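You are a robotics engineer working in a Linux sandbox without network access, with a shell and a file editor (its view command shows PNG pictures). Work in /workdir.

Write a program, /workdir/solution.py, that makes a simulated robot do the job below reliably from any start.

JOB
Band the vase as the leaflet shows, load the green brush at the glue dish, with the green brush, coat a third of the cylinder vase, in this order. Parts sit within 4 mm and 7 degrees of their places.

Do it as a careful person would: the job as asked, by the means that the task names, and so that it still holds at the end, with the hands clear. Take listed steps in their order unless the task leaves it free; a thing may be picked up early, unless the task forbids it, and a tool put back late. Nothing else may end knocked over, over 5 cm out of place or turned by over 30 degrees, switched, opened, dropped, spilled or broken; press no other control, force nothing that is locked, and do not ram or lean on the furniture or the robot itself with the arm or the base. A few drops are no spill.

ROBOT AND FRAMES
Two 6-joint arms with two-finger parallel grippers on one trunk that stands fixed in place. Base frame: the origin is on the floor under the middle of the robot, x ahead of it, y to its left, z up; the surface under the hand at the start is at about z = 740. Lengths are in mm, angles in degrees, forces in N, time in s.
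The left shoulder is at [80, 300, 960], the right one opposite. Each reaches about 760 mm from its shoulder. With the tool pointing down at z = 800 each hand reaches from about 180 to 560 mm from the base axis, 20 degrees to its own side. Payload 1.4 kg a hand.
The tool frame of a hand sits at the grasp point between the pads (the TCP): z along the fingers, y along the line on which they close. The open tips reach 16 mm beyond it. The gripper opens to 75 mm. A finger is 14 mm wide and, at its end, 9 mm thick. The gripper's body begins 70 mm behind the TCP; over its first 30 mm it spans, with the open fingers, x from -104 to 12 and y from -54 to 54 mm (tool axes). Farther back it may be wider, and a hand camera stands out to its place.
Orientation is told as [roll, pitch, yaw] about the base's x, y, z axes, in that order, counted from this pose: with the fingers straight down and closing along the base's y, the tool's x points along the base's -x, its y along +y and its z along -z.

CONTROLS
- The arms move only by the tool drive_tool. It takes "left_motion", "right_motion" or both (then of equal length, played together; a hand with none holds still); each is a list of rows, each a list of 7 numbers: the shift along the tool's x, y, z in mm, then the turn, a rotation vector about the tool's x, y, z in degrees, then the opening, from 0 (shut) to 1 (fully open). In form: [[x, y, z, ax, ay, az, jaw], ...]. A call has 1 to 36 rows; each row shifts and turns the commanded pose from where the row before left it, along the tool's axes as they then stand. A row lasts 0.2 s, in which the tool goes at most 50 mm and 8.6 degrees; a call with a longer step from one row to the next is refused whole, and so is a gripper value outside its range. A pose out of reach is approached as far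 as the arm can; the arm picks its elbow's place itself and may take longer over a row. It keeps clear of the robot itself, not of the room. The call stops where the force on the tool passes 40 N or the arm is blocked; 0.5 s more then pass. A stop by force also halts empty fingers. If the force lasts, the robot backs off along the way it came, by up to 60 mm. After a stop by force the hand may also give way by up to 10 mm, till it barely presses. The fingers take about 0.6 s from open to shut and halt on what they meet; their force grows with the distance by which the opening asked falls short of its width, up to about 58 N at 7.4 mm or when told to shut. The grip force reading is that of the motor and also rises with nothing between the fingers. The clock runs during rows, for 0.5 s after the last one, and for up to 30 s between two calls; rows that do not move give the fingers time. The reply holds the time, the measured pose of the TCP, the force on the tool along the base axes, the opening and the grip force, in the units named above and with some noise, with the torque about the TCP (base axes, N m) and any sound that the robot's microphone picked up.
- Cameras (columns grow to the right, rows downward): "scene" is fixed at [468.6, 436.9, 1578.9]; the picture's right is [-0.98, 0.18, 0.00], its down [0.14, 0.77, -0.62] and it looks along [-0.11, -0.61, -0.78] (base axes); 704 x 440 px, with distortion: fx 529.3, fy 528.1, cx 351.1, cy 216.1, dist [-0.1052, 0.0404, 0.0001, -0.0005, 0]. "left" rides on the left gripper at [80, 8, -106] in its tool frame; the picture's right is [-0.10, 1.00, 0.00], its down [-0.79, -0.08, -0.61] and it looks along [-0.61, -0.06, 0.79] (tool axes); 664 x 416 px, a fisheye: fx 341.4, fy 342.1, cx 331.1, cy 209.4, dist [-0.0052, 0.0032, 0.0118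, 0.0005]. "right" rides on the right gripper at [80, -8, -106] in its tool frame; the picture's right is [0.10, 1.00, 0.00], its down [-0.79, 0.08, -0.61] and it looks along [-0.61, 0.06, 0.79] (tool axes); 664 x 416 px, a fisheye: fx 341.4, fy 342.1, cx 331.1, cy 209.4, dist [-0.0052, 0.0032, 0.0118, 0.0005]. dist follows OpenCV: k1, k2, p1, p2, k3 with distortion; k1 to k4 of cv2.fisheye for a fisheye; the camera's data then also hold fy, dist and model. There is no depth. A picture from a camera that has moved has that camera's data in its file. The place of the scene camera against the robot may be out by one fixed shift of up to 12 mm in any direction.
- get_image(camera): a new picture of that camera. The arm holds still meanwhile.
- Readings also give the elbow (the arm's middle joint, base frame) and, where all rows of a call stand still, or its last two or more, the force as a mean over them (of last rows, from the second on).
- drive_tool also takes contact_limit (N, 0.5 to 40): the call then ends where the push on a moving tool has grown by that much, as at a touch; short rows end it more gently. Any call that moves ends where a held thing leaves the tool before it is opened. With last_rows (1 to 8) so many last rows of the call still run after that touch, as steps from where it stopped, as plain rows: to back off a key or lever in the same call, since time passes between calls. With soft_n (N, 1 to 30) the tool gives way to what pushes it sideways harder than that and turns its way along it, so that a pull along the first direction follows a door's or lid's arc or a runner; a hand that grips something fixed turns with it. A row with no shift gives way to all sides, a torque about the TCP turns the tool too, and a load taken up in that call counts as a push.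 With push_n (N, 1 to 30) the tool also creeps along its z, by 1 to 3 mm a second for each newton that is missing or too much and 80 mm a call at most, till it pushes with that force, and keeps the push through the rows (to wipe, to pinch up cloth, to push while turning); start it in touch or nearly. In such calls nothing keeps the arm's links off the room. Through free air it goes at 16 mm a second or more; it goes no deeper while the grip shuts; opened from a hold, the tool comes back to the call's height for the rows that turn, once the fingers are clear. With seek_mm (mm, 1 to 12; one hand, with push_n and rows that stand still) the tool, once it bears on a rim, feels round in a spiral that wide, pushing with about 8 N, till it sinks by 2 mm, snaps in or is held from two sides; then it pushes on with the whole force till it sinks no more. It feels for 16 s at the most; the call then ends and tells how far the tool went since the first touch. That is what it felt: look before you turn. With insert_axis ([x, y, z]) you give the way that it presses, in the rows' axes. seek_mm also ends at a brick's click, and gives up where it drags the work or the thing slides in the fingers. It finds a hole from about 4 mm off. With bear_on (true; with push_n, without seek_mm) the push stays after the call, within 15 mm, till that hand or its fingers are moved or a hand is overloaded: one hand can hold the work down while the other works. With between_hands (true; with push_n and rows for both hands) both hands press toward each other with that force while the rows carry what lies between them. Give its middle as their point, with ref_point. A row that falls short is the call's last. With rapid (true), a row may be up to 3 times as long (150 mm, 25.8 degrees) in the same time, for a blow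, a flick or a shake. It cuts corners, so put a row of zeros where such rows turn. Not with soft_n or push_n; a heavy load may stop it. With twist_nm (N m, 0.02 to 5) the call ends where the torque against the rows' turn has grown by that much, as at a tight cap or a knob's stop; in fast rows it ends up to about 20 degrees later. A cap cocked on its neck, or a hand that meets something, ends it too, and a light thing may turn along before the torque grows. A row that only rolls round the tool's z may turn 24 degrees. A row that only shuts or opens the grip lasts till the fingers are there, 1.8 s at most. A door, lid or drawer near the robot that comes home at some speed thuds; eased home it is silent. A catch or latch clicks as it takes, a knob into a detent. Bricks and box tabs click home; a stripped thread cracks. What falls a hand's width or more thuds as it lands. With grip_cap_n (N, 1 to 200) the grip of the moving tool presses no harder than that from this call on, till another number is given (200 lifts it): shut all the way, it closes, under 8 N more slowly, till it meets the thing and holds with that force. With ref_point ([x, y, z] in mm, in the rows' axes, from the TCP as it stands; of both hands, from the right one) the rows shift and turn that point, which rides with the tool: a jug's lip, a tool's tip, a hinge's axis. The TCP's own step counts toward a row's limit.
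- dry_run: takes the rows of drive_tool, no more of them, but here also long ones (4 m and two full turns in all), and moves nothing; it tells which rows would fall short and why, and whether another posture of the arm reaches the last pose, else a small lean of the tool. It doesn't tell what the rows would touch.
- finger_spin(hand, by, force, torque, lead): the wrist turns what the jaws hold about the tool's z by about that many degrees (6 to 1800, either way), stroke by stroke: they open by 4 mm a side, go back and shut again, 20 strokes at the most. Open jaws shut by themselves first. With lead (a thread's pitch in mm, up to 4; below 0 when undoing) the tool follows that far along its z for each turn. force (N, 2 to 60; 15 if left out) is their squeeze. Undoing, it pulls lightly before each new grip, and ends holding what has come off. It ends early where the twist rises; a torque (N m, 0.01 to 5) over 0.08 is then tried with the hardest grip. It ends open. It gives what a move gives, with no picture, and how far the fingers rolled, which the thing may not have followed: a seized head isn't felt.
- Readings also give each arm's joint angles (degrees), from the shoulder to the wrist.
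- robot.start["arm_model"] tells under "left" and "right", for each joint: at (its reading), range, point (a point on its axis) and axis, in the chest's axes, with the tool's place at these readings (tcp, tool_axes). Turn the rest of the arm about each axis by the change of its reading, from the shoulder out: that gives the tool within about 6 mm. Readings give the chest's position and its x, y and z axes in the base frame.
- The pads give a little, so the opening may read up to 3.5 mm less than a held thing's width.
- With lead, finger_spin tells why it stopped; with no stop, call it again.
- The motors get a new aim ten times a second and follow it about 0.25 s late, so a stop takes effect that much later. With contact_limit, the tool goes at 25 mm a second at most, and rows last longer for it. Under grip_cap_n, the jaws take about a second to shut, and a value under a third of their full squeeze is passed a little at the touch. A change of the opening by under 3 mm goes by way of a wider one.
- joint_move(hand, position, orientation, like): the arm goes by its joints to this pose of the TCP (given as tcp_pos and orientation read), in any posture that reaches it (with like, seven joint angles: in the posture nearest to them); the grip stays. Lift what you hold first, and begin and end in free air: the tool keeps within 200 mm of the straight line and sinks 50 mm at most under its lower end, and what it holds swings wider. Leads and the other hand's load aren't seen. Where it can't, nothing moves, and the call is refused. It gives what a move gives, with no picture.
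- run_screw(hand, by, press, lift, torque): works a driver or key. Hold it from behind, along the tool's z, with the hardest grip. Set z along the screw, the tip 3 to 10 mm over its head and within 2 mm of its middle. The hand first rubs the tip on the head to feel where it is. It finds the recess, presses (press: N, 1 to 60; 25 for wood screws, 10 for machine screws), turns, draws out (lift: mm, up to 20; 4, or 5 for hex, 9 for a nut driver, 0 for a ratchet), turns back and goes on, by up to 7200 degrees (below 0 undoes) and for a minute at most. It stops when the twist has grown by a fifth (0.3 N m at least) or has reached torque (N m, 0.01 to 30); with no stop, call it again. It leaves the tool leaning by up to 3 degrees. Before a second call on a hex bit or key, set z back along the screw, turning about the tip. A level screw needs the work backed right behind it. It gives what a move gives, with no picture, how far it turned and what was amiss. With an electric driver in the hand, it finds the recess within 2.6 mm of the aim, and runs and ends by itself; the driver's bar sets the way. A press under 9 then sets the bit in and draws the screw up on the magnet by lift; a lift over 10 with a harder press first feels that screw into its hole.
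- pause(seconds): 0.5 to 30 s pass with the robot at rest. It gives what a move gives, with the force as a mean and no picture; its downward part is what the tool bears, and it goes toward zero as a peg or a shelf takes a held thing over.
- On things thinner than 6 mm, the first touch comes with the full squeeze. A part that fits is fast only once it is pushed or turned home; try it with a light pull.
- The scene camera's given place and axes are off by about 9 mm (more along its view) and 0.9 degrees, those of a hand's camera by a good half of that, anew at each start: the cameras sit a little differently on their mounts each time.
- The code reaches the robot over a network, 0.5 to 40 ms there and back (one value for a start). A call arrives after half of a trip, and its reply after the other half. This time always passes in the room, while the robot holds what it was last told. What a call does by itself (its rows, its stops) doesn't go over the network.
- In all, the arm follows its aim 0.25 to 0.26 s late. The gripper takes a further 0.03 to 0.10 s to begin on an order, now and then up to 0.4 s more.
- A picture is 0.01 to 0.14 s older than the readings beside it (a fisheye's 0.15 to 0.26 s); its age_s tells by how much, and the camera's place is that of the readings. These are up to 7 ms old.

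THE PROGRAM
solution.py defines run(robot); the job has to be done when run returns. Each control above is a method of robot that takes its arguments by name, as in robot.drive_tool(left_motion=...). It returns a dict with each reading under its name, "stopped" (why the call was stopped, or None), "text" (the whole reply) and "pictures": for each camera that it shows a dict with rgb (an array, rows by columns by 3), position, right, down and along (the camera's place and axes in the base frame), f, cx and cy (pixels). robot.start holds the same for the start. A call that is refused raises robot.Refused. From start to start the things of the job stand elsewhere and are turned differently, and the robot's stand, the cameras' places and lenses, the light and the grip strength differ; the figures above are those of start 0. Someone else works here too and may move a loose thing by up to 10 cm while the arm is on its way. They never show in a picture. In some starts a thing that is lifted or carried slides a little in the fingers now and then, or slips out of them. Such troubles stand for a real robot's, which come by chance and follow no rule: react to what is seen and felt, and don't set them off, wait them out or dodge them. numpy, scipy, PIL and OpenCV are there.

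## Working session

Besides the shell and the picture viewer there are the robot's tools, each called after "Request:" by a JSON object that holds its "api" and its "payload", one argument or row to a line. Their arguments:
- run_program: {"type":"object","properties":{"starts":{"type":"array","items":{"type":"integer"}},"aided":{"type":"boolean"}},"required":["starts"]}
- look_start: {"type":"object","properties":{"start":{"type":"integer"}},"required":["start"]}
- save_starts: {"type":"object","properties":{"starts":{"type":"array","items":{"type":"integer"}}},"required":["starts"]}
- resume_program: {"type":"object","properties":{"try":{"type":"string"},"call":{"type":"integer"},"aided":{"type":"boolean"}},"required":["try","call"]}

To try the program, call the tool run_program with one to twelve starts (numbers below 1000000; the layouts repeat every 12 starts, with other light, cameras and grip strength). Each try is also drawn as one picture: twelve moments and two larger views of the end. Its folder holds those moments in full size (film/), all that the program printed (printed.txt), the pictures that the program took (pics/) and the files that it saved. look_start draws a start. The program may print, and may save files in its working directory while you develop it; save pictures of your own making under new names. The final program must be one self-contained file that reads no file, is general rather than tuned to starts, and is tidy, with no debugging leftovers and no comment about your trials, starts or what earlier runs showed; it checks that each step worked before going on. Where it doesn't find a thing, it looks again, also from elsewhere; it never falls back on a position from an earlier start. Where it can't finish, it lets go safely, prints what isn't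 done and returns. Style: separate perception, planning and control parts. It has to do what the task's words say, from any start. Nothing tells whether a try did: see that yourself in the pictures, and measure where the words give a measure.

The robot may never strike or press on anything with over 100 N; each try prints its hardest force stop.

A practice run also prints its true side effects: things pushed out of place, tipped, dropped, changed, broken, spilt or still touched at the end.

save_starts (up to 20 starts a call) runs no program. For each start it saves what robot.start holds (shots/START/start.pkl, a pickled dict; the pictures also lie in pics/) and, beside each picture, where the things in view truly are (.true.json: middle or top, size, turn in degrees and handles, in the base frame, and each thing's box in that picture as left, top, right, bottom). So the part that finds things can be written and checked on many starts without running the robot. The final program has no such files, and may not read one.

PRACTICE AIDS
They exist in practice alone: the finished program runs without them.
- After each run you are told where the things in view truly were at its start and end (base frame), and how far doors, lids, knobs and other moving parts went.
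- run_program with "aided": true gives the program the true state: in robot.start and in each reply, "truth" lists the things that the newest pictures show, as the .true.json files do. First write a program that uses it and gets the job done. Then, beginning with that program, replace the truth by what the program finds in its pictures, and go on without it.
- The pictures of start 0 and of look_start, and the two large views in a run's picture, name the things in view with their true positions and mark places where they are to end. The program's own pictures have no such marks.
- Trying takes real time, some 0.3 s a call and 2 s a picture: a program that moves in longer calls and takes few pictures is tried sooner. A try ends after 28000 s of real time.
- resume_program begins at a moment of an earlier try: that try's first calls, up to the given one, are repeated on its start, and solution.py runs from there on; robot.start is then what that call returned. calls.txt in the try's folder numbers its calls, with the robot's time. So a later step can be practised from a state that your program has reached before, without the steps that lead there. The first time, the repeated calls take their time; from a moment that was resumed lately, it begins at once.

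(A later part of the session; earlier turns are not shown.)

```bash
cd /workdir && cat src/80_coating.py src/90_run.py
```

```text
# ======================================================================================
# The job: working with the brush
# ======================================================================================

PASSING_SPREAD = {HELPER: (0.5, 3.0, 4.0, 1.2, 4.0, 1.2), PAINTER: (4.0, 4.0, 4.0, 1.5, 3.0, 1.5)}
SIDE_VIEW_SPREAD = (3.0, 0.3, 5.0, 0.3, 4.0, 1.0)
CLOSE_UP_SPREAD = np.array([4.0, 4.0, 3.0, 0.5, 0.5, 0.0])
STROKES_PER_DIP, MOST_SWEEPS = 10, 3
SHARE_PER_LOAD, SHARE_WANTED, MOST_USED_PER_STROKE = 0.27, 0.37, 0.13
TINT_OF_GLUE, FADING_PER_LOAD, FADING_WHEN_SPENT = 0.55, 0.172, 0.25


class Coat:
    """How far the coating has come. Glue does not show on the glass, so its share is reckoned from how the bristles fade."""

    def __init__(self):
        self.share, self.sweeps, self.harder = 0.0, 0, 0.0
        self.to_do, self.unreckoned = [], []
        self.strokes_left = 0
        self.dry = self.full = self.spent = None

    @property
    def finished(self):
        return self.share > SHARE_WANTED or (self.sweeps >= MOST_SWEEPS and not self.to_do and not self.unreckoned)

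    def refill(self, tint):
        """Note the bristles' tint after a dip. Tells whether they have taken up glue."""
        if tint < (self.dry + TINT_OF_GLUE if self.spent is None else (self.spent + self.full) / 2 - 0.03):
            return False
        self.full, self.strokes_left = tint, STROKES_PER_DIP
        return True

    def reckon(self, tint):
        """Count the glue that has gone since the last dip. Stripes that cannot have got their part are to be brushed again."""
        fading = (self.full - tint) / (self.full - self.dry)
        used = float(np.clip(fading / FADING_PER_LOAD, 0, min(MOST_USED_PER_STROKE * len(self.unreckoned), 1)))
        self.share += used * SHARE_PER_LOAD
        if fading > FADING_WHEN_SPENT:
            self.to_do = self.unreckoned[-3:] + self.to_do
        elif self.sweeps == 1 and self.harder < 4 and used < 0.04 * (len(self.unreckoned) - 2):
            self.to_do, self.harder = self.unreckoned + self.to_do, self.harder + 2.5
        self.spent, self.unreckoned = tint, []


class Painter(Builder):
    """Takes the brush, loads it, coats the vase and puts the brush back."""

    def __init__(self, robot):
        super().__init__(robot)
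        self.coat, self.dip_depth = Coat(), 0.0
        self.brush_home = self.showing = self.examined_opening = None

    def ready_to_paint(self):
        return self.holder_of(BRUSH) == PAINTER and self.arms[PAINTER].grasp.for_painting

    def pick_up_brush(self):
        """Take the brush across its handle, if possible so that the helper can pass it on."""
        self.park_both()
        middle = self.scene.places[BRUSH][:3, 3]
        view = self.look_at(min(HANDS, key=lambda hand: reach_from(hand, middle)), middle, 250, 60)
        self.confirm([view or self.look("scene")], BRUSH)
        place = self.scene.places[BRUSH]
        self.brush_home = place if self.brush_home is None else self.brush_home
        grasps = cross_grasps(self.scene, HELPER, place, self.empty_space)
        passable = (grasp for grasp in grasps if plan_handover(grasp, pen_grasps(), self.empty_space))
        grasp = next(itertools.chain(passable, grasps), None) or next(iter(cross_grasps(self.scene, PAINTER, place, self.empty_space)), None)
        if grasp is None:
            raise Setback("no hand can take the brush")
        self.park(OTHER[grasp.hand])
        self.take(BRUSH, grasp)

    def lay_brush(self, places):
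        hand = self.holder_of(BRUSH)
        arm = self.arms[hand]
        brush = plan_laying(self.empty_space(hand, opening=arm.grasp.opening), arm.in_hand, arm.grasp.opening, places)
        if brush is None:
            raise Setback("there is no place for the brush")
        self.park(OTHER[hand])
        self.go(hand, laying_pose(arm.in_hand, shifted(brush, LIFT * Z)))
        self.check_grip(hand, self.look(hand), must_see=False)
        self.slide(hand, laying_pose(arm.in_hand, shifted(brush, -1 * Z)), 30, free=False)
        self.release(hand)
        self.withdraw(hand, 70)
        self.confirm([self.look(hand)], BRUSH)

    def hand_over(self, giver, grasps):
        """Pass the brush to the other hand, which takes it in one of these grasps. Tells whether there was a way to do so."""
        arm = self.arms[giver]
        plan = plan_handover(replace(arm.grasp, in_hand=arm.in_hand), grasps, self.empty_space)
        if plan is None:
            return False
        frame, grasp = plan
        self.park(grasp.hand)
        self.go(giver, frame @ inverse(arm.in_hand))
        self.check_grip(giver)
        self.scene.places[BRUSH] = self.tool(giver) @ arm.in_hand
        self.close_on(BRUSH, grasp, spread_about(self.tool(giver), PASSING_SPREAD[giver], self.scene.places[BRUSH]))
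        arm.held = None
        arm.grip(arm.grasp.opening)
        self.withdraw(giver, arm.grasp.stand_off + 15)
        self.park(giver)
        self.check_grip(grasp.hand)
        return True

    def take_brush(self):
        """Bring the brush into the painter's grasp, by way of the helper's."""
        self.examined_opening, self.coat.strokes_left = None, 0
        if self.holder_of(BRUSH) is None:
            self.pick_up_brush()
        if self.holder_of(BRUSH) != HELPER or not self.hand_over(HELPER, pen_grasps()):
            self.lay_brush(brush_places(self.scene))
            raise Setback("the brush had to be laid down to be taken in another way")

    def put_brush_back(self):
        """Lay the brush where it was first found, or else as near to there as can be."""
        places = brush_places(self.scene, self.brush_home)
        if self.ready_to_paint() and len(self.arms[PAINTER].shunned) < 5:
            for place in places[:7]:
                if self.hand_over(PAINTER, cross_grasps(self.scene, HELPER, place, self.empty_space, CENTRED, 3)):
                    break
        self.lay_brush(places)

    def tip(self, tool):
        return tool @ tip_frame(self.arms[PAINTER].in_hand)

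    def grip_is_known(self):
        """Whether the brush sticks out as far as it was seen to. Its own hand's camera cannot tell, but its tapered handle does."""
        return self.examined_opening is not None and abs(self.arms[PAINTER].opening - self.examined_opening) < 1

    def examine(self):
        """Show the brush to the helper's camera, which sees from the side how it sits in the fingers. Gives the bristles' tint.

        Tints are compared, so the same view is used again for as long as it serves."""
        arm = self.arms[PAINTER]
        self.park(HELPER)
        showing, self.showing = self.showing or plan_showing(self.space(PAINTER), self.space(HELPER), arm.in_hand), None
        if showing is None:
            raise Setback("the brush cannot be shown to the other hand")
        self.go(PAINTER, showing[0] @ inverse(tip_frame(arm.in_hand)))
        self.check_grip(PAINTER)
        if not self.try_go(HELPER, showing[1:]):
            raise Setback(f"there is no clear way for the {HELPER} hand")
        seen = self.scene.from_aside(self.look(HELPER), arm.posture, BRUSH, arm.in_hand, SIDE_VIEW_SPREAD)
        tint = None if seen is None else bristle_tint(seen[0], self.tool(PAINTER) @ seen[1])
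        if tint is None:
            raise Setback("the bristles are not to be seen")
        arm.in_hand, self.showing, self.examined_opening = seen[1], showing, arm.opening
        self.coat.dry = tint if self.coat.dry is None else self.coat.dry
        self.park(HELPER)
        self.check_grip(PAINTER)
        return tint

    def reckon(self):
        self.coat.reckon(self.examine())

    def load(self):
        """Dip the brush, and see that it has taken up glue. It goes deeper next time if it has not."""
        self.dip()
        if not self.coat.refill(self.examine()):
            self.dip_depth = min(self.dip_depth + 3, 6)
            raise Setback("the brush has not taken up glue")

    def dip(self):
        """Lower the bristles to the floor of the dish. They go less deep next time if they have pushed it along."""
        arm = self.arms[PAINTER]
        tip = plan_dip(self.space(PAINTER), arm.in_hand, self.scene.places[DISH])
        if tip is None:
            raise Setback("the brush cannot reach into the dish")

        def tool_at(height):
            return shifted(self.scene.places[DISH] @ tip, height * Z) @ inverse(tip_frame(arm.in_hand))

        self.go(PAINTER, tool_at(ABOVE_DISH))
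        view = self.look(PAINTER)
        self.confirm([view], DISH)
        self.check_grip(PAINTER, view)
        before = self.scene.places[DISH]
        self.slide(PAINTER, [tool_at(DISH_HEIGHT + 8), tool_at(-self.dip_depth)], 40, free=False)
        arm.wait(5)
        self.slide(PAINTER, tool_at(ABOVE_DISH), 50, free=False)
        if not self.scene.confirm([self.look(PAINTER)], DISH) or length(difference(self.scene.places[DISH], before)[:2]) > 3:
            self.dip_depth = max(self.dip_depth - 2, -4)

    def press_at(self, stroke, height, way_in):
        """Slide the tip to a height on the vase and press it on, till it has pushed the glass away or is held back by it."""
        vase = self.scene.places[VASE]
        for harder in (0, 3):
            aim = stroke.pressing(self.arms[PAINTER].in_hand, vase, height, self.coat.harder + harder)
            self.slide(PAINTER, [*way_in, aim], 40, free=False)
            aimed, reached = (length(local(vase, self.tip(tool)[:3, 3])[:2]) for tool in (aim, self.tool(PAINTER)))
            if reached < VASE.radius - 1.5 or reached > aimed + 6:
                return
            way_in = []

    def brush_stripe(self):
        """Brush the next stripe from top to bottom. Every other sweep round the vase runs between the stripes of the one before."""
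        arm, coat = self.arms[PAINTER], self.coat
        if not coat.to_do:
            coat.to_do = plan_sweep(self.space(PAINTER), arm.in_hand, self.scene.places[VASE], coat.sweeps % 2 * STRIPE / 2)
            coat.sweeps += 1
            if not coat.to_do:
                raise Setback("the brush cannot reach the vase")
        stroke = plan_stroke(self.space(PAINTER), arm.in_hand, self.scene.places[VASE], coat.to_do.pop(0))

        def way_out(height):
            return stroke.way_out(arm.in_hand, self.scene.places[VASE], height)

        if stroke.effort < math.inf:
            self.go(PAINTER, way_out(STROKE_TOP)[-1])
            view = self.look(PAINTER, learn=False)
            self.confirm([view], VASE, CLOSE_UP_SPREAD)
            self.check_grip(PAINTER, view)
            coat.unreckoned.append(stroke.azimuth)
            coat.strokes_left -= 1
            self.press_at(stroke, STROKE_TOP, way_out(STROKE_TOP)[:1])
            self.press_at(stroke, STROKE_BOTTOM, [])
            self.slide(PAINTER, way_out(STROKE_BOTTOM), 70, free=False)
        if not coat.to_do:
            coat.strokes_left = 0


# ======================================================================================
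# The job: its steps in their order
# ======================================================================================

MOST_SETBACKS = 25


class Job(Painter):
    def __init__(self, robot):
        super().__init__(robot)
        self.inspected, self.setbacks = False, 0

    def steps(self):
        """Each step's name, whether it is done, and what does it."""
        scene, coat, tower = self.scene, self.coat, self.scene.tower()
        standing = VASE in tower or PEDESTAL in tower and is_good_site(scene, scene.places[PEDESTAL])
        yield "find the things", not self.missing(), self.locate
        yield "stand the pedestal within reach", standing, lambda: self.build(self.move, PEDESTAL)
        for kind in SEATS:
            yield f"seat the {kind.name}", kind in tower, lambda kind=kind: self.build(self.seat, kind)
        yield "take the brush", coat.finished or self.ready_to_paint(), self.take_brush
        yield "see how much glue has gone on", coat.strokes_left > 0 or not coat.unreckoned, self.reckon
        yield "see how the brush sits in the fingers", coat.finished or self.grip_is_known(), self.examine
        yield "load the brush", coat.finished or coat.strokes_left > 0, self.load
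        yield "coat a third of the vase", coat.finished, self.brush_stripe
        yield "put the brush back", self.holder_of(BRUSH) is None, self.put_brush_back
        yield "check the banded vase", self.inspected, self.inspect

    def build(self, action, kind):
        """Do a step of the assembly, which needs free hands."""
        self.inspected = False
        self.put_away(keep=kind if kind is not PEDESTAL else None)
        action(kind)

    def put_away(self, keep=None):
        for hand, arm in self.arms.items():
            if arm.held is BRUSH:
                self.put_brush_back()
            elif arm.held not in (None, keep):
                self.set_down(hand, free_sites(self.scene, arm.held, self.tool(hand))[:30:3])

    def inspect(self):
        """See that the vase and its bands still sit as they should."""
        self.park_both()
        views = [self.look_at(HELPER, VASE.middle(self.scene.places[VASE]), 280, 25) or self.look("scene")]
        self.confirm(views, PEDESTAL)
        for kind in (WIDE_BAND, LIPPED_BAND):
            if not self.scene.check_seat(views, kind):
                raise Setback(f"the {kind.name} does not sit in its place")
        self.inspected = True

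    def recover(self):
        """After a setback: note what has left the fingers, and get the hands clear."""
        for hand, arm in self.arms.items():
            arm.shunned.append(arm.goal)
            with contextlib.suppress(Setback):
                arm.wait()
            if arm.held is not None and not arm.grasp.holds_at(arm.opening):
                self.scene.lose(arm.held, self.tool(hand) @ arm.in_hand)
                arm.held = None
            self.scene.places.pop(arm.held, None)
        for hand, arm in self.arms.items():
            with contextlib.suppress(Setback):
                if arm.held is None and arm.jaw == 0:
                    arm.grip(arm.grasp.opening)
                self.back_out(hand)

    def attempt(self, name, action):
        """Do a step and tell whether it has worked."""
        try:
            action()
        except Setback as setback:
            print(f"Setback in '{name}': {setback}.")
            self.setbacks += 1
            self.recover()
            return False
        return True

    def work(self):
        """Do the first step that is not done, again and again. After three setbacks in a row, what is held is taken afresh."""
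        while self.setbacks < MOST_SETBACKS:
            name, action = next(((name, action) for name, done, action in self.steps() if not done), (None, None))
            if action is None:
                break
            if not self.attempt(name, action):
                if len(self.arms[PAINTER].shunned) % 3 == 0:
                    self.attempt("free the hands", self.put_away)
            elif action != self.locate:
                for arm in self.arms.values():
                    arm.shunned.clear()
        self.finish()

    def finish(self):
        """Let go of what is still held, get the hands clear and say how the job stands."""
        undone = [name for name, done, _ in self.steps() if not done]
        for name, action in (("free the hands", self.put_away), ("get the hands clear", self.park_both)):
            if not any(self.attempt(name, action) for _ in range(6)):
                undone.append(name)
        if not undone and self.coat.share < 1 / 3:
            undone.append("coat a third of the vase")
        print("Not done: " + "; ".join(undone) + "." if undone else "The vase is banded and coated, and the brush is back.")
        print(f"By the glue that has left the bristles, about {self.coat.share:.0%} of the vase is coated.")


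def run(robot):
    job = Job(robot)
    job.begin()
    job.work()
```

```bash
cd /workdir && cat src/45_scene.py src/50_room.py
```

```text
# ======================================================================================
# Perception: where the things are
# ======================================================================================

SURE_MERIT = 4.3
FIRM_SUPPORT, SURE_SUPPORT, LEAST_SUPPORT, CLOSE_SUPPORT = 0.6, 0.42, 0.33, 0.27
LEVEL_SPREAD = np.array([3.0, 3.0, 0.8, 0.4, 0.4, 1.0])
ASLANT_SPREAD = np.array([3.0, 3.0, 2.0, 2.0, 2.0, 1.0])
LOOSE_SPREAD = np.array([4.0, 4.0, 4.0, 2.5, 2.5, 2.5])
GRIP_SPREAD = (2.5, 1.0, 2.5, 1.5, 4.0, 1.5)


def align_thing(views, kind, places, spread, rolls=(0,)):
    """The best match of a thing near its believed place; for the brush, of several turns about its length."""
    guesses = [places[kind] @ pose(turn(roll * X)) for roll in rolls]
    matches = [align(views, shape_among([kind], {**places, kind: guess}), guess, spread, 200) for guess in guesses]
    return max(matches, key=lambda match: match.evidence)


def slips(kind, in_hand, down, end_on):
    """Poses in the tool frame to which a held thing may have slid or turned. Seen end on, a slide cannot be told from a tilt."""
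    axis = in_hand[:3, 2 if kind.radius else 0]
    shifts = [distance * axis for distance in ((-8, 8) if kind.radius else (-20, -10, 10, 20)) if not end_on]
    if kind is VASE:
        ways = [-axis] if angle_between(-axis, down) < 20 else [-axis, unit(down * (1, 0, 1))]
        shifts += [distance * way for distance in range(16, 57, 8) for way in ways]
    pivots = [pose(turn(angle * Y)) @ in_hand for angle in (-24, -12, 12, 24)]
    rolls = [in_hand @ pose(turn(angle * X)) for angle in (-45, -30, -15, 15, 30, 45) if kind is BRUSH]
    return [shifted(in_hand, shift) for shift in shifts] + pivots + rolls


def anchored(view, shape, frame, spread):
    """A copy of a view that is placed by how it sees a shape with a known pose, and how well that was seen."""
    match, view = align([view], shape, frame, spread, 600), copy.copy(view)
    view.pose = frame @ inverse(match.pose) @ view.pose
    return view, match.support * (match.seen > 20)


class Scene:
    """The believed poses of the things that are at rest and not lost."""

    def __init__(self):
        self.calibration = Calibration()
        self.places = {}
        self.traces = {}
        self.seated = set()

    def lose(self, kind, place):
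        self.places.pop(kind, None)
        self.seated.discard(kind)
        self.traces[kind] = place

    def lift(self, kind):
        """Note that a thing is no longer at rest, and give where it was."""
        self.lose(kind, self.places[kind])
        return self.traces[kind]

    def last_seen(self, kinds):
        """The place on the ground near which one of these things was last seen, or None."""
        for kind in kinds:
            if kind in self.traces:
                return on_ground(self.calibration.board, self.traces[kind][None, :3, 3])[0]
        return None

    def ground(self):
        return [TABLE, BOARD_SOLIDS[0].at(self.calibration.board)]

    def solids(self, without=()):
        rests = [solid.at(self.calibration.board) for solid in BOARD_SOLIDS[1:]]
        return rests + [solid.at(place) for kind, place in self.places.items() if kind not in without for solid in kind.solids]

    def unexplored(self, missing):
        """Solids that cover all places where the missing things may stand."""
        heights = [kind.height + SEATS[VASE].rest * (kind is VASE and kind in self.traces) for kind in missing]
        solids = [block((-420, -200, 0), (320, 200, max(height, DISH_HEIGHT) + 5)) for height in heights]
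        if LEAFLET in missing:
            solids.append(block((-330, -20, -200), (330, 320, 0)).at(pose(position=(0, 135, -8)) @ LEAFLET_SHEET))
        return [replace(solid.at(self.calibration.board), opaque=False) for solid in solids]

    def is_level(self, place):
        ground = on_ground(self.calibration.board, place[None, :3, 3])[0]
        return tilt_of(place) < 3.5 and abs(place[2, 3] - ground[2]) < 4.5

    def levelled(self, place):
        ground = on_ground(self.calibration.board, place[None, :3, 3])[0]
        return flat_pose(*ground, heading(place[:3, 0]))

    def find(self, views, kinds):
        """Search the pictures for some things, and note those that are found beyond doubt."""
        board, found = self.calibration.board, []
        for kind in sorted(kinds, key=KINDS.index):
            leaflet = self.places.get(LEAFLET)
            matches = search(views, kind, *likely_poses(views, kind, board, leaflet))
            if kind is VASE and matches[0].merit < 1.4 * SURE_MERIT:
                matches += search(views, kind, toppled(board, leaflet), np.full(6, 4.0))
            if kind is BRUSH:
                matches = [align_thing(views, kind, {kind: matches[0].pose}, ASLANT_SPREAD, range(-75, 91, 15))]
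            sure = [match for match in matches if match.merit > SURE_MERIT and match.support > SURE_SUPPORT]
            if kind is LEAFLET and sure:
                self.places[kind] = self.levelled(sure[0].pose)
            found += [(kind, match) for match in sure]
        for kind, match in sorted(found, key=lambda entry: -entry[1].support):
            taken = [other.middle(place) for other, place in self.places.items() if other.radius]
            if kind not in self.places and all(length(kind.middle(match.pose) - middle) > 20 for middle in taken if kind.radius):
                self.places[kind] = match.pose
                self.confirm(views, kind)
        for kind, seat in SEATS.items():
            if kind in kinds and kind not in self.places and seat.base in self.tower():
                self.check_seat(views, kind, SURE_SUPPORT)

    def tower(self):
        """The pedestal and the parts that have been seen to sit on it."""
        return [kind for kind in (PEDESTAL, *SEATS) if kind in self.places and (kind is PEDESTAL or kind in self.seated)]

    def confirm(self, views, kind, spread=None):
        """Look for a thing at its believed place and correct that. A thing that is not there counts as lost."""
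        group = self.tower() if kind in self.tower() else [kind]
        guess = before = self.places[group[0]]
        usual = LOOSE_SPREAD if kind is BRUSH else ASLANT_SPREAD
        if kind is not BRUSH and self.is_level(before):
            guess, usual = self.levelled(before), LEVEL_SPREAD
        match = align(views, shape_among(group, self.places), guess, usual if spread is None else spread, 500)
        there = match.support > LEAST_SUPPORT and match.seen > 20
        for member in group:
            if there:
                self.places[member] = match.pose @ inverse(before) @ self.places[member]
            else:
                self.lift(member)
        return there

    def check_seat(self, views, kind, least_support=LEAST_SUPPORT):
        """See how a part that has been let go sits on its base. A part that is not there counts as lost."""
        seat, tower = SEATS[kind], self.tower()
        seated = self.places[seat.base] @ pose(position=seat.rest * Z)
        places = {**self.places, kind: seated}
        views = [anchored(view, shape_among(tower, places), places[PEDESTAL], (3, 3, 2, 0.6, 0.6, 0.5))[0] for view in views]
        best = align_thing(views, kind, places, (1, 1, 1, 1, 1, 0))
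        higher = [seated @ pose(position=height * Z) for height in np.arange(7, seat.mouth - seat.rest + 4, 7)]
        rival = max((align_thing(views, kind, {**places, kind: guess}, (1.5, 1.5, 2, 2, 2, 0)) for guess in higher), key=lambda match: match.evidence)
        best = rival if rival.outdoes(best) else best
        self.lose(kind, seated)
        if best.support > least_support and best.seen > 15:
            off_seat = inverse(seated) @ best.pose
            if max(off_seat[2, 3], length(off_seat[:2, 3])) < 2.5 + 1.5 * seat.slack and tilt_of(off_seat) < 5:
                self.seated.add(kind)
            self.places[kind] = seated if kind in self.seated else best.pose
        return kind in self.seated

    def in_hand(self, views, kind, tool, guess, spread):
        """A held thing's pose in the tool frame, or None where the pictures do not show it there."""
        def fit(in_hand):
            places = {**self.places, kind: tool @ in_hand}
            return align_thing(views, kind, places, spread_about(tool, spread, places[kind]))

        best = fit(guess)
        for _ in range(3):
            if best.support > FIRM_SUPPORT and kind is not VASE:
                break
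            start = inverse(tool) @ best.pose if best.support > CLOSE_SUPPORT else guess
            rival = max(map(fit, slips(kind, start, -tool[2, :3], spread[2] == 0)), key=lambda match: match.evidence)
            if not rival.outdoes(best):
                break
            best = rival
        return inverse(tool) @ best.pose if best.support > CLOSE_SUPPORT and best.seen > 20 else None

    def from_aside(self, view, posture, kind, guess, spread):
        """Another camera's view of a hand, placed by the fingers, and the held thing's pose in the tool frame; or None."""
        tool = self.calibration.tool(posture)
        view, support = anchored(view, gripper_shape(posture.hand, posture.opening), tool, (5, 5, 5, 0.6, 0.6, 0.6))
        in_hand = self.in_hand([view], kind, tool, guess, spread) if support > LEAST_SUPPORT else None
        return None if in_hand is None else (view, in_hand)


def bristle_tint(view, brush):
    """The logarithm of blue over red on the flat of the bristles, which glue turns from yellow to pale blue; None where it is hidden."""
    bristles = carry(brush, box_points(range(86, 102), range(-5, 6), [0]))
    if view.sees(bristles).mean() < 0.9:
        return None
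    red, _, blue = view.sample(view.rgb, view.project(bristles)).mean(axis=0) * view.white
    return math.log(blue / red)


class Approach:
    """Follows a held part and the mouth that it is to enter. Each camera compares the two for itself,
    so that the cameras' own places do not matter."""

    def __init__(self, scene, kind, in_hand):
        self.scene, self.kind, self.seat = scene, kind, SEATS[kind]
        self.seen = {hand: (in_hand, scene.places[self.seat.base]) for hand in HANDS}

    def measure(self, views, tool, doubt):
        """From the part's foot to the mouth, and the turn that makes their axes parallel; or None."""
        base, offsets, weights, leans, lean_weights = self.seat.base, [], [], [], []
        for hand, view in views.items():
            in_hand, base_pose = self.seen[hand]
            shift = base_pose @ inverse(self.scene.places[base])
            places = {kind: shift @ self.scene.places[kind] for kind in self.scene.tower()} | {self.kind: tool @ in_hand}
            mouth = pose(position=carry(base_pose, self.seat.mouth * Z))
            priors = {self.kind: np.diag(np.square([doubt, doubt, doubt, 1.5, 1.5, 0])),
                      base: spread_about(mouth, (doubt, doubt, doubt, 0.4, 0.4, 0), base_pose)}
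            part, target = (align_thing([view], kind, places, prior) for kind, prior in priors.items())
            if min(part.support, target.support) < LEAST_SUPPORT or min(part.seen, target.seen) < 15:
                continue
            self.seen[hand] = inverse(tool) @ part.pose, target.pose
            foot, mouth = part.pose[:3, 3], carry(target.pose, self.seat.mouth * Z)
            along = (mouth - view.eye) / 140
            covariance = (part.covariance_at(foot, priors[self.kind] * 4) + target.covariance_at(mouth, priors[base] * 4)
                          + (0.04 * np.eye(3) + 0.5 * np.outer(along, along)) * (along @ along))
            offsets.append(mouth - foot)
            weights.append(np.linalg.inv(covariance))
            leans.append(turn_between(part.pose[:3, 2], target.pose[:3, 2]))
            lean_weights.append(np.outer(unit(along), unit(along)) + 0.25 * np.eye(3))
        return (weighted_mean(offsets, weights), weighted_mean(leans, lean_weights)) if offsets else None


def weighted_mean(vectors, weights):
    return np.linalg.solve(np.sum(weights, axis=0), np.einsum("kij,kj->i", weights, vectors))


# ======================================================================================
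# Planning: what is in the way, and ways around it
# ======================================================================================

TABLE = block((-2000, -2000, 0), (2000, 2000, TABLE_Z))
TRUNK = [block((-300, -410, 858), (163, 410, 897)), block((-300, -200, 0), (110, 200, 860)), block((-150, -60, 890), (40, 60, 1700)),
         *(drum(58, 890, 1015).at(flat_pose(65, 300 * side, 0)) for side in (-1, 1))]
SELF_MARGIN, SELF_COMFORT = 12.0, 44.0


def ball_distance(points, balls):
    squares = dot(points, points)[..., None] - 2 * points @ balls[:, :3].T + dot(balls[:, :3], balls[:, :3])
    return (np.sqrt(np.abs(squares)) - balls[:, 3]).min(-1)


@dataclass
class Space:
    """The room as one arm finds it. `on_tool` is balls in its tool frame, `other_arm` balls in the base frame,
    and `shunned` the postures in which the arm has lately met with a setback."""
    calibration: Calibration
    hand: str
    on_tool: np.ndarray
    ground: list
    solids: list
    other_arm: np.ndarray
    shunned: list

    def joints_for(self, tool, slack=0.0):
        return self.calibration.joints_for(self.hand, tool, slack=slack)

    def tool_at(self, joints):
        return self.calibration.frames(self.hand, joints)[..., 6, :, :]

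    def balls_at(self, joints):
        return body_balls(self.calibration.frames(self.hand, joints), self.on_tool)

    def gaps(self, joints, grace=0.0):
        """The least gaps to the room and to the robot, for one posture or an array of them. Small parts may be nearer the ground by `grace`."""
        balls = self.balls_at(joints)
        centres, radii = balls[..., :3], balls[..., 3]
        room = [solid.distance(centres) + grace * (radii < 9.5) for solid in self.ground] + [solid.distance(centres) for solid in self.solids]
        robot, free = ball_distance(centres, self.other_arm), len(ARM_BALLS[1]) + len(ARM_BALLS[2])
        robot[..., free:] = np.min([robot[..., free:]] + [solid.distance(centres[..., free:, :]) for solid in TRUNK], axis=0)
        return (np.min(room, axis=0) - radii).min(-1), (robot - radii).min(-1)

    def clearance(self, joints):
        """The least gap to anything, less the margin that the robot keeps to itself."""
        room, robot = self.gaps(joints)
        return np.minimum(room, robot - SELF_MARGIN)

    def setbacks_near(self, postures):
        return sum(np.any(joint_travel(postures - joints) < 10) for joints in self.shunned)

    def effort(self, tools, least_gap=4.0, grace=0.0):
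        """How awkward some poses of the tool are together: infinite where one is out of reach or too near something."""
        postures = []
        for tool in tools:
            postures.append(self.joints_for(tool))
            if postures[-1] is None:
                return math.inf
        postures = np.array(postures)
        room, robot = (gaps.min() for gaps in self.gaps(postures, grace))
        if room < least_gap or robot < SELF_MARGIN:
            return math.inf
        margins = np.minimum(postures - JOINT_LOW, JOINT_HIGH - postures).min(0)
        cramped = np.maximum((8, 8, 25, 10, 12, 8) - margins, 0).sum()
        twisted = np.abs(postures[:, 4:] - JOINT_ZERO[4:]).mean(0) @ (2, 1)
        return max(22 - room, 0) + 1.3 * max(SELF_COMFORT - robot, 0) + 0.6 * cramped + 0.04 * twisted + 25 * self.setbacks_near(postures)

    def in_sight(self, eye, point):
        """Whether nothing stands between an eye and the surroundings of a point."""
        sight = np.linspace(eye, point + 75 * unit(eye - point), 14)
        gaps = [solid.distance(sight) for solid in self.solids + TRUNK if solid.opaque] + [ball_distance(sight, self.other_arm)]
        return np.min(gaps) > 15

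    def line(self, start, tool, slack=1.5):
        """Postures that take the tool straight from a posture to a pose, or None."""
        origin = self.tool_at(start)
        step = difference(tool, origin)
        count = math.ceil(max(length(step[:3]) / 12, length(step[3:]) / 4, 1))
        path = [start] + [self.joints_for(blend(origin, tool, k / count), slack) for k in range(1, count + 1)]
        return None if any(joints is None for joints in path) else np.array(path)

    def is_clear(self, corners, margin):
        """Whether a way keeps its margin, which may shrink toward ends that are themselves near something."""
        path = spaced(np.array(corners), 1.5)
        gaps = self.clearance(path)
        travel = np.r_[0, np.cumsum(joint_travel(np.diff(path, axis=0)))]
        needed = np.minimum(gaps[0] - 1.5 + 0.7 * travel, gaps[-1] - 1.5 + 0.7 * (travel[-1] - travel))
        return bool(np.all(gaps >= np.minimum(needed, margin)))

    def route(self, start, goal):
        """A short clear way between two postures, with a smaller margin only where it must be; or None."""
        rng = np.random.default_rng(0)
        for margin, scatter in itertools.product((22, 15, 9), (8, 16, 30)):
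            if self.is_clear([start, goal], margin):
                return spaced(np.array([start, goal]), 2.0)
            shares = np.sort(rng.uniform(0, 1, (150, 2, 1)), axis=1)
            bends = rng.normal(0, scatter, (150, 1, 6)) + rng.normal(0, scatter / 2, (150, 2, 6)) + scatter * UPWARD
            stops = np.clip(start + (goal - start) * shares + bends, JOINT_LOW, JOINT_HIGH)
            ways = [np.array([start, *pair, goal]) for pair in stops[self.clearance(stops).min(1) > margin]]
            for way in sorted(ways, key=lambda w: joint_travel(np.diff(w, axis=0)).sum())[:40]:
                if self.is_clear(way, margin):
                    return spaced(way, 2.0)
        return None


UPWARD = np.array([0, -0.7, -0.2, 0.3, 0, 0])


def joint_travel(change):
    """How far a change of posture moves the hand, counted in degrees of the shoulder."""
    return np.linalg.norm(change * np.array([1, 1, 1, 0.6, 0.5, 0.3]), axis=-1)


def spaced(corners, spacing):
    """Postures at even steps along a way that is given by its corners."""
    legs = [np.linspace(a, b, math.ceil(joint_travel(b - a) / spacing + 1e-6) + 1)[1:] for a, b in zip(corners, corners[1:])]
    return np.vstack([corners[:1], *legs])
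```

```bash
cd /workdir && cat src/70_assembly.py src/60_control.py
```

```text
# ======================================================================================
# The job: finding the things and putting the vase together
# ======================================================================================

LAST_GAP, FIRST_DEPTH = 10.0, 12.0


class Builder(Worker):
    """Finds things, takes them and seats them."""

    def begin(self):
        """Learn how the cameras sit, clear the view and find the board roughly."""
        pictures = self.robot.start["pictures"]
        for hand, arm in self.arms.items():
            self.calibration.find_mount(View(pictures[hand]), arm.posture)
        views = [self.view_of(picture, camera) for camera, picture in pictures.items()]
        for hand in HANDS:
            with contextlib.suppress(Setback):
                self.slide(hand, parking_pose(hand), 200)
        self.calibration.expect_board(views + [self.look("scene")])

    def locate(self):
        """Look around, round by round, until no thing is missing."""
        views = []
        for looks in lookouts(self.calibration.board, self.scene.last_seen(self.missing())):
            for hand, point, distance, elevation in looks:
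                self.park(OTHER[hand])
                views.append(self.look_at(hand, point, distance, elevation))
            self.park(hand)
            views = [view for view in views if view is not None] + [self.look("scene")]
            if not self.calibration.board_settled or sum(map(self.calibration.revise, views)) < 2:
                self.calibration.settle_board(views)
                for view in views:
                    self.calibration.revise(view)
            self.scene.find(views, self.missing())
            if not self.missing():
                return
        raise Setback("the " + " and the ".join(kind.name for kind in self.missing()) + " cannot be found")

    def confirm(self, views, kind, spread=None):
        if not self.scene.confirm(views, kind, spread):
            raise Setback(f"the {kind.name} is not where it was")

    def holder_of(self, kind):
        return next((hand for hand, arm in self.arms.items() if arm.held is kind), None)

    def close_on(self, kind, grasp, spread=None):
        """Come up to a thing, looking on the way, and grip it."""
        hand, arm = grasp.hand, self.arms[grasp.hand]

        def aim():
            return self.scene.places[kind] @ inverse(grasp.in_hand)

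        arm.grasp = grasp
        arm.grip(grasp.opening)
        self.go(hand, backed_off(aim(), grasp.stand_off))
        self.confirm([self.look(hand)], kind, spread)
        self.slide(hand, backed_off(aim(), 0.55 * grasp.stand_off), 60)
        self.confirm([self.look(hand)], kind, spread)
        self.reach(hand, aim())
        arm.grip(0)
        place = self.scene.lift(kind)
        if not grasp.holds_at(arm.opening):
            raise Setback(f"the fingers have not closed on the {kind.name}")
        arm.held, arm.in_hand = kind, squared(kind, inverse(self.tool(hand)) @ place, grasp)

    def take(self, kind, grasp):
        """Grip a thing and lift it. A part that slides far through the fingers is let down again."""
        hand, arm = grasp.hand, self.arms[grasp.hand]
        self.close_on(kind, grasp)
        gripped, place = arm.in_hand, self.tool(hand) @ arm.in_hand
        self.slide(hand, shifted(self.tool(hand), LIFT * Z), free=False)
        self.check_grip(hand)
        if kind.radius and slip_between(gripped, arm.in_hand)[0] > 15:
            self.slide(hand, shifted(place, -2 * Z) @ inverse(arm.in_hand), 25, free=False)
            self.release(hand)
            self.withdraw(hand, grasp.stand_off)
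            raise Setback(f"the {kind.name} has slid through the fingers")

    def check_grip(self, hand, view=None, must_see=True):
        """Feel that a thing is still held, and see how it sits in the fingers."""
        arm = self.arms[hand]
        if not arm.grasp.holds_at(arm.opening):
            raise Setback(f"the {arm.held.name} has slipped out of the fingers")
        in_hand = self.scene.in_hand([view or self.look(hand, learn=False)], arm.held, self.tool(hand), arm.in_hand, arm.grasp.spread)
        if in_hand is not None:
            arm.in_hand = in_hand
        elif must_see:
            raise Setback(f"the {arm.held.name} does not sit in the fingers as it should")

    def release(self, hand):
        """Open the fingers, and believe the thing to stay where it is."""
        arm = self.arms[hand]
        self.scene.places[arm.held] = self.tool(hand) @ arm.in_hand
        arm.held = None
        arm.grip(arm.grasp.opening)

    def fetch(self, kind):
        """Take a part so that it can be seated, after moving it first if it lies too awkwardly."""
        for moved in (False, True):
            self.park_both()
            grasp = plan_grasp(self.scene, kind, self.scene.places[kind], clasps(kind), self.empty_space)
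            if grasp is not None:
                return self.take(kind, grasp)
            if not moved:
                self.move(kind)
        raise Setback(f"no hand can take the {kind.name}")

    def move(self, kind):
        """Stand a round thing on a better place."""
        self.park_both()
        plan = plan_move(self.scene, kind, self.empty_space)
        if plan is None:
            raise Setback(f"no hand can move the {kind.name} to a better place")
        grasp, site = plan
        self.take(kind, grasp)
        self.set_down(grasp.hand, [site])

    def set_down(self, hand, sites):
        """Stand a held round thing on the first of some level places that will do."""
        arm = self.arms[hand]
        kind, space = arm.held, self.empty_space(hand, opening=arm.grasp.opening)
        for site in sites:
            effort, spin = best_arrival(space, kind, arm.in_hand, site, 0)
            if effort < math.inf:
                break
        else:
            raise Setback(f"the {kind.name} cannot be set down")
        self.park(OTHER[hand])
        self.go(hand, shifted(spun(site, spin), hover_of(kind) * Z) @ inverse(arm.in_hand))
        self.check_grip(hand, must_see=False)
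        self.slide(hand, shifted(spun(site, spin), -3 * Z) @ inverse(arm.in_hand), 25, free=False)
        self.release(hand)
        self.scene.places[kind] = self.scene.levelled(self.scene.places[kind])
        self.withdraw(hand, 80)
        self.confirm([self.look(hand)], kind)

    def watch(self, hand, point, tools):
        """Have a hand look at a point from the side, out of the way of some poses of the other hand."""
        space, other = self.space(hand), self.space(OTHER[hand])
        busy = [replace(space, other_arm=other.balls_at(joints)) for joints in map(other.joints_for, tools) if joints is not None]
        aside = (joints for joints in viewpoints(space, point, 230, 20) if all(each.clearance(joints) > 25 for each in busy))
        if not self.try_go(hand, aside):
            raise Setback(f"the {hand} hand finds no place to watch from")
        return self.look(hand)

    def line_up(self, hand, approach, aside):
        """Bring a held part square over its seat, or as far aside of it as asked. Gives its foot and the gap that is left."""
        doubt = 4.0
        for _ in range(8):
            measured = approach.measure({camera: self.look(camera, learn=False) for camera in HANDS}, self.tool(hand), doubt)
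            if measured is None:
                raise Setback(f"the {approach.kind.name} and its seat are not both to be seen")
            (offset, lean), doubt = measured, 2.0
            self.arms[hand].in_hand = approach.seen[hand][0]
            part = self.tool(hand) @ self.arms[hand].in_hand
            foot, gap = part[:3, 3], -offset[2]
            downward = self.descent(hand, foot)[1]
            miss = offset + aside - gap * downward
            if length(lean) > 2.0 or length(miss) > 4.0 or not 4 < gap < 18:
                self.slide(hand, nudged(part, np.r_[offset + aside - LAST_GAP * downward, lean]) @ inverse(part) @ self.tool(hand), 25)
            elif length(miss) > approach.seat.slack:
                self.nudge(hand, foot, miss, 0.6 * approach.seat.slack)
            else:
                break
        return foot, gap

    def insert(self, hand, approach):
        """Lower a part into the mouth of its seat, trying a little to each side if it stands on the rim. Gives its depth."""
        outward = direction(bearing_from(hand, self.tool(hand)[:3, 3]))
        for aside in (0 * Z, 0 * Z, outward, -outward, np.cross(Z, outward), np.cross(outward, Z)):
            foot, gap = self.line_up(hand, approach, aside * approach.seat.slack)
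            travel = self.lower(hand, foot, gap + FIRST_DEPTH)
            if travel > gap + 5.5:
                return travel - gap
            self.lower(hand, foot - travel * Z, -LAST_GAP)
        raise Setback(f"the {approach.kind.name} does not go into its seat")

    def seat(self, kind):
        """Put a part on its base, under the eyes of both hands."""
        if self.holder_of(kind) is None:
            self.fetch(kind)
        hand, seat = self.holder_of(kind), SEATS[kind]
        arm, watcher = self.arms[hand], OTHER[hand]
        mouth, depth = seat_of(self.scene, kind, arm.in_hand)
        effort, spin = best_arrival(self.empty_space(hand, [VASE]), kind, arm.in_hand, mouth, depth)
        if effort == math.inf:
            self.set_down(hand, free_sites(self.scene, kind, mouth)[:30:3])
            raise Setback(f"the {kind.name} cannot be brought to its seat in this grip")

        def tool_at(height):
            return spun(self.scene.places[seat.base], spin) @ pose(position=(seat.mouth + height) * Z) @ inverse(arm.in_hand)

        planned = arm.in_hand
        self.park(watcher)
        self.go(hand, tool_at(hover_of(kind)))
        self.check_grip(hand)
        if np.any(slip_between(planned, arm.in_hand) > (8, 6)):
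            raise Setback(f"the {kind.name} has shifted in the fingers")
        self.confirm([self.watch(watcher, mouth[:3, 3], [tool_at(-depth), backed_off(tool_at(-depth), 80)])], seat.base)
        entered = self.insert(hand, Approach(self.scene, kind, arm.in_hand))
        home = depth + (2 if depth >= seat.mouth - seat.rest else 0)
        self.slide(hand, shifted(self.tool(hand), (entered - home) * mouth[:3, 2]), 30, free=False)
        self.release(hand)
        self.withdraw(hand, 85)
        views = [self.look(hand), self.look_at(watcher, carry(self.scene.places[seat.base], (seat.rest + 15) * Z), 240, 25)]
        if not self.scene.check_seat([view for view in views if view], kind):
            raise Setback(f"the {kind.name} does not sit in its place")

# ======================================================================================
# Control: one arm
# ======================================================================================

ROW_TIME, ROW_SHIFT, ROW_TURN, ROWS_PER_CALL = 0.2, 49.0, 8.4, 36
JOINT_SPEED = np.array([40.0, 30.0, 30.0, 45.0, 45.0, 45.0])
FRICTION = np.array([0.38, 0.0, 0.8, 0.55, 0.62, 0.68])
FRICTION_PER_NM = np.array([0.0, 0.165, 0.0, 0.0, 0.0, 0.0])
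RESTING_LEAD = 0.3
LIMIT_RESERVE = np.array([2.0, 2.0, 4.0, 1.2, 3.0, 2.0])
JOINT_GIVE = np.array([0.72, 0.72, 0.72, 5.7, 5.7, 5.7])
SHOULDER, SHOULDER_LAG = 1, 0.45


class Setback(Exception):
    """A step has not gone as planned."""


class Arm:
    """Drives one arm. Its joints stick, so the command has to lead each of them by its friction."""

    def __init__(self, robot, hand, listeners):
        self.robot, self.hand, self.listeners = robot, hand, listeners
        self.joints = self.opening = None
        self.read(robot.start)
        self.command = self.joints
        self.jaw = FULL_OPENING
        self.side = np.zeros(6)
        self.bias = np.zeros(6)
        self.extra_friction = np.zeros(6)
        self.held = self.in_hand = self.grasp = None
        self.goal, self.shunned = self.joints, []
        listeners.append(self.read)

    @property
    def posture(self):
        return Posture(self.hand, self.joints, self.side, self.opening)

    @property
    def angles(self):
        """The joints' angles as they would read without backlash."""
        return self.joints - BACKLASH * self.side

    def read(self, reply):
        joints = solve_joints(self.hand, read_pose(reply, self.hand), slack=30)
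        self.joints = self.joints if joints is None else joints
        self.opening = reply[self.hand + "_opening"]

    def friction(self, joints):
        return FRICTION + self.extra_friction + FRICTION_PER_NM * np.abs(gravity_torques(link_frames(self.hand, joints)))

    def offset(self, joints):
        """How far the command has to stand from a posture to hold it, with the load in the hand."""
        if self.held is None:
            return self.bias
        frames = link_frames(self.hand, joints)
        levers = joint_jacobian(frames, self.held.middle(frames[6] @ self.in_hand))[2] / RAD / 1000
        return self.bias + JOINT_GIVE * self.held.weight * levers

    def rows(self, commands):
        """Rows of drive_tool that pass through these postures, and the posture at the end of each."""
        rows, ends, last = [], [], self.command
        for command in np.clip(commands, JOINT_LOW - LIMIT_RESERVE, JOINT_HIGH + LIMIT_RESERVE):
            whole = difference(tool_pose(self.hand, command), tool_pose(self.hand, last))
            count = math.ceil(1.02 * max(length(whole[:3]) / ROW_SHIFT, length(whole[3:]) / ROW_TURN, 0.1))
            for end in np.linspace(last, command, count + 1)[1:]:
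                step = inverse(tool_pose(self.hand, last)) @ tool_pose(self.hand, end)
                rows.append([*step[:3, 3].tolist(), *turn_vector(step[:3, :3]).tolist(), self.jaw / FULL_OPENING])
                ends.append(end)
                last = end
        return rows, ends

    def play(self, commands):
        """Send postures to the robot as they are."""
        rows, ends = self.rows(commands)
        for first in range(0, len(rows), ROWS_PER_CALL):
            batch = slice(first, first + ROWS_PER_CALL)
            try:
                reply = self.robot.drive_tool(**{self.hand + "_motion": rows[batch]})
            except self.robot.Refused as refusal:
                raise Setback(f"a move of the {self.hand} arm was refused: {refusal}") from refusal
            for listener in self.listeners:
                listener(reply)
            self.command = ends[batch][-1]
            if reply["stopped"] or "out of reach" in reply["text"]:
                self.take_over(reply)
                raise Setback(f"the {self.hand} arm stopped: {reply['stopped'] or 'it cannot go there'}")

    def take_over(self, reply):
        """Command the arm to where a reply has it, after the robot has changed the command on its own."""
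        self.command = self.joints
        with contextlib.suppress(self.robot.Refused):
            self.read(self.robot.joint_move(hand=self.hand, position=reply[self.hand + "_tcp_pos"], orientation=reply[self.hand + "_orientation"]))

    def wait(self, rows=2):
        self.play([self.command] * rows)

    def timed(self, path, speed):
        """A posture for each row along a path, with a gentle start and end, and how each joint is turning there."""
        tools = tool_pose(self.hand, path)
        steps = np.array([difference(b, a) for a, b in zip(tools, tools[1:])])
        seconds = np.max([np.linalg.norm(steps[:, :3], axis=1) / speed, np.linalg.norm(steps[:, 3:], axis=1) / min(38, speed / 3),
                          (np.abs(np.diff(path, axis=0)) / JOINT_SPEED).max(1)], axis=0)
        clock = np.r_[0, np.cumsum(seconds + 1e-6)]
        count = math.ceil(clock[-1] / ROW_TIME) + (2 if speed > 60 else 0)
        pace = np.minimum(np.minimum(np.arange(count), np.arange(count)[::-1]) + 1, 3 if speed > 60 else 1)
        times = np.r_[0, np.cumsum(pace)] / pace.sum() * clock[-1]
        postures = np.column_stack([np.interp(times, clock, angles) for angles in path.T])
        return postures[1:], np.tanh(np.diff(postures, axis=0) * (count / 0.2) * (pace.mean() / pace)[:, None])

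    def follow(self, path, speed=210.0, free=True):
        """Move along a path of postures and come to rest at its end. A move in free air also teaches the arm's sag."""
        self.goal = path[-1]
        postures, turning = self.timed(path, speed)
        friction = self.friction(postures)
        commands = postures + [self.offset(joints) for joints in postures] + (friction + BACKLASH) * turning
        side = np.clip(self.side + turning.sum(0) * 0.5, -1, 1)
        self.side = np.where(np.abs(turning[-1]) > 0.5, np.sign(turning[-1]), side)
        take_up = path[0] + self.offset(path[0]) + 0.7 * friction[0] * turning[0]
        goal = postures[-1] + BACKLASH * self.side
        self.play([take_up, *commands, commands[-1], goal + self.offset(goal) + RESTING_LEAD * friction[-1] * self.side])
        if free and np.abs(goal - self.joints).max() > 1.5:
            self.wait()
        elif free:
            short = (goal - self.joints) * (np.abs(turning[-1]) > 0.9)
            self.bias = self.bias + 0.5 * short
            self.extra_friction = self.extra_friction + 0.08 * short * self.side

    def wiggle(self, joints, angles):
        """Bring a few joints to their angles in spite of friction, by a swing about them that dies away."""
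        centre, swing = self.command.copy(), np.zeros(6)
        centre[joints] = angles + self.offset(self.joints)[joints]
        swing[joints] = self.friction(self.joints)[joints]
        self.side = np.where(swing > 0, 0, self.side)
        self.play([centre + swing * size * (-1) ** k for k, size in enumerate(np.linspace(2.8, 1.0, 12))] + [centre] * 2)

    def turn_shoulder(self, angle):
        """Turn the shoulder alone, slowly, while friction holds the other joints still."""
        lead = math.copysign(self.friction(self.joints)[SHOULDER], angle)
        start = self.joints[SHOULDER] + self.offset(self.joints)[SHOULDER] + lead
        end = start + angle + math.copysign(SHOULDER_LAG, angle)
        angles = np.r_[np.linspace(start, end, math.ceil(abs(end - start) / 0.35) + 1), end, end - 0.7 * lead]
        commands = np.tile(self.command, (len(angles), 1))
        commands[:, SHOULDER] = angles
        self.side = np.where(np.arange(6) == SHOULDER, np.sign(angle), self.side)
        self.play(commands)

    def grip(self, opening):
        self.jaw = opening
        self.wait()
```

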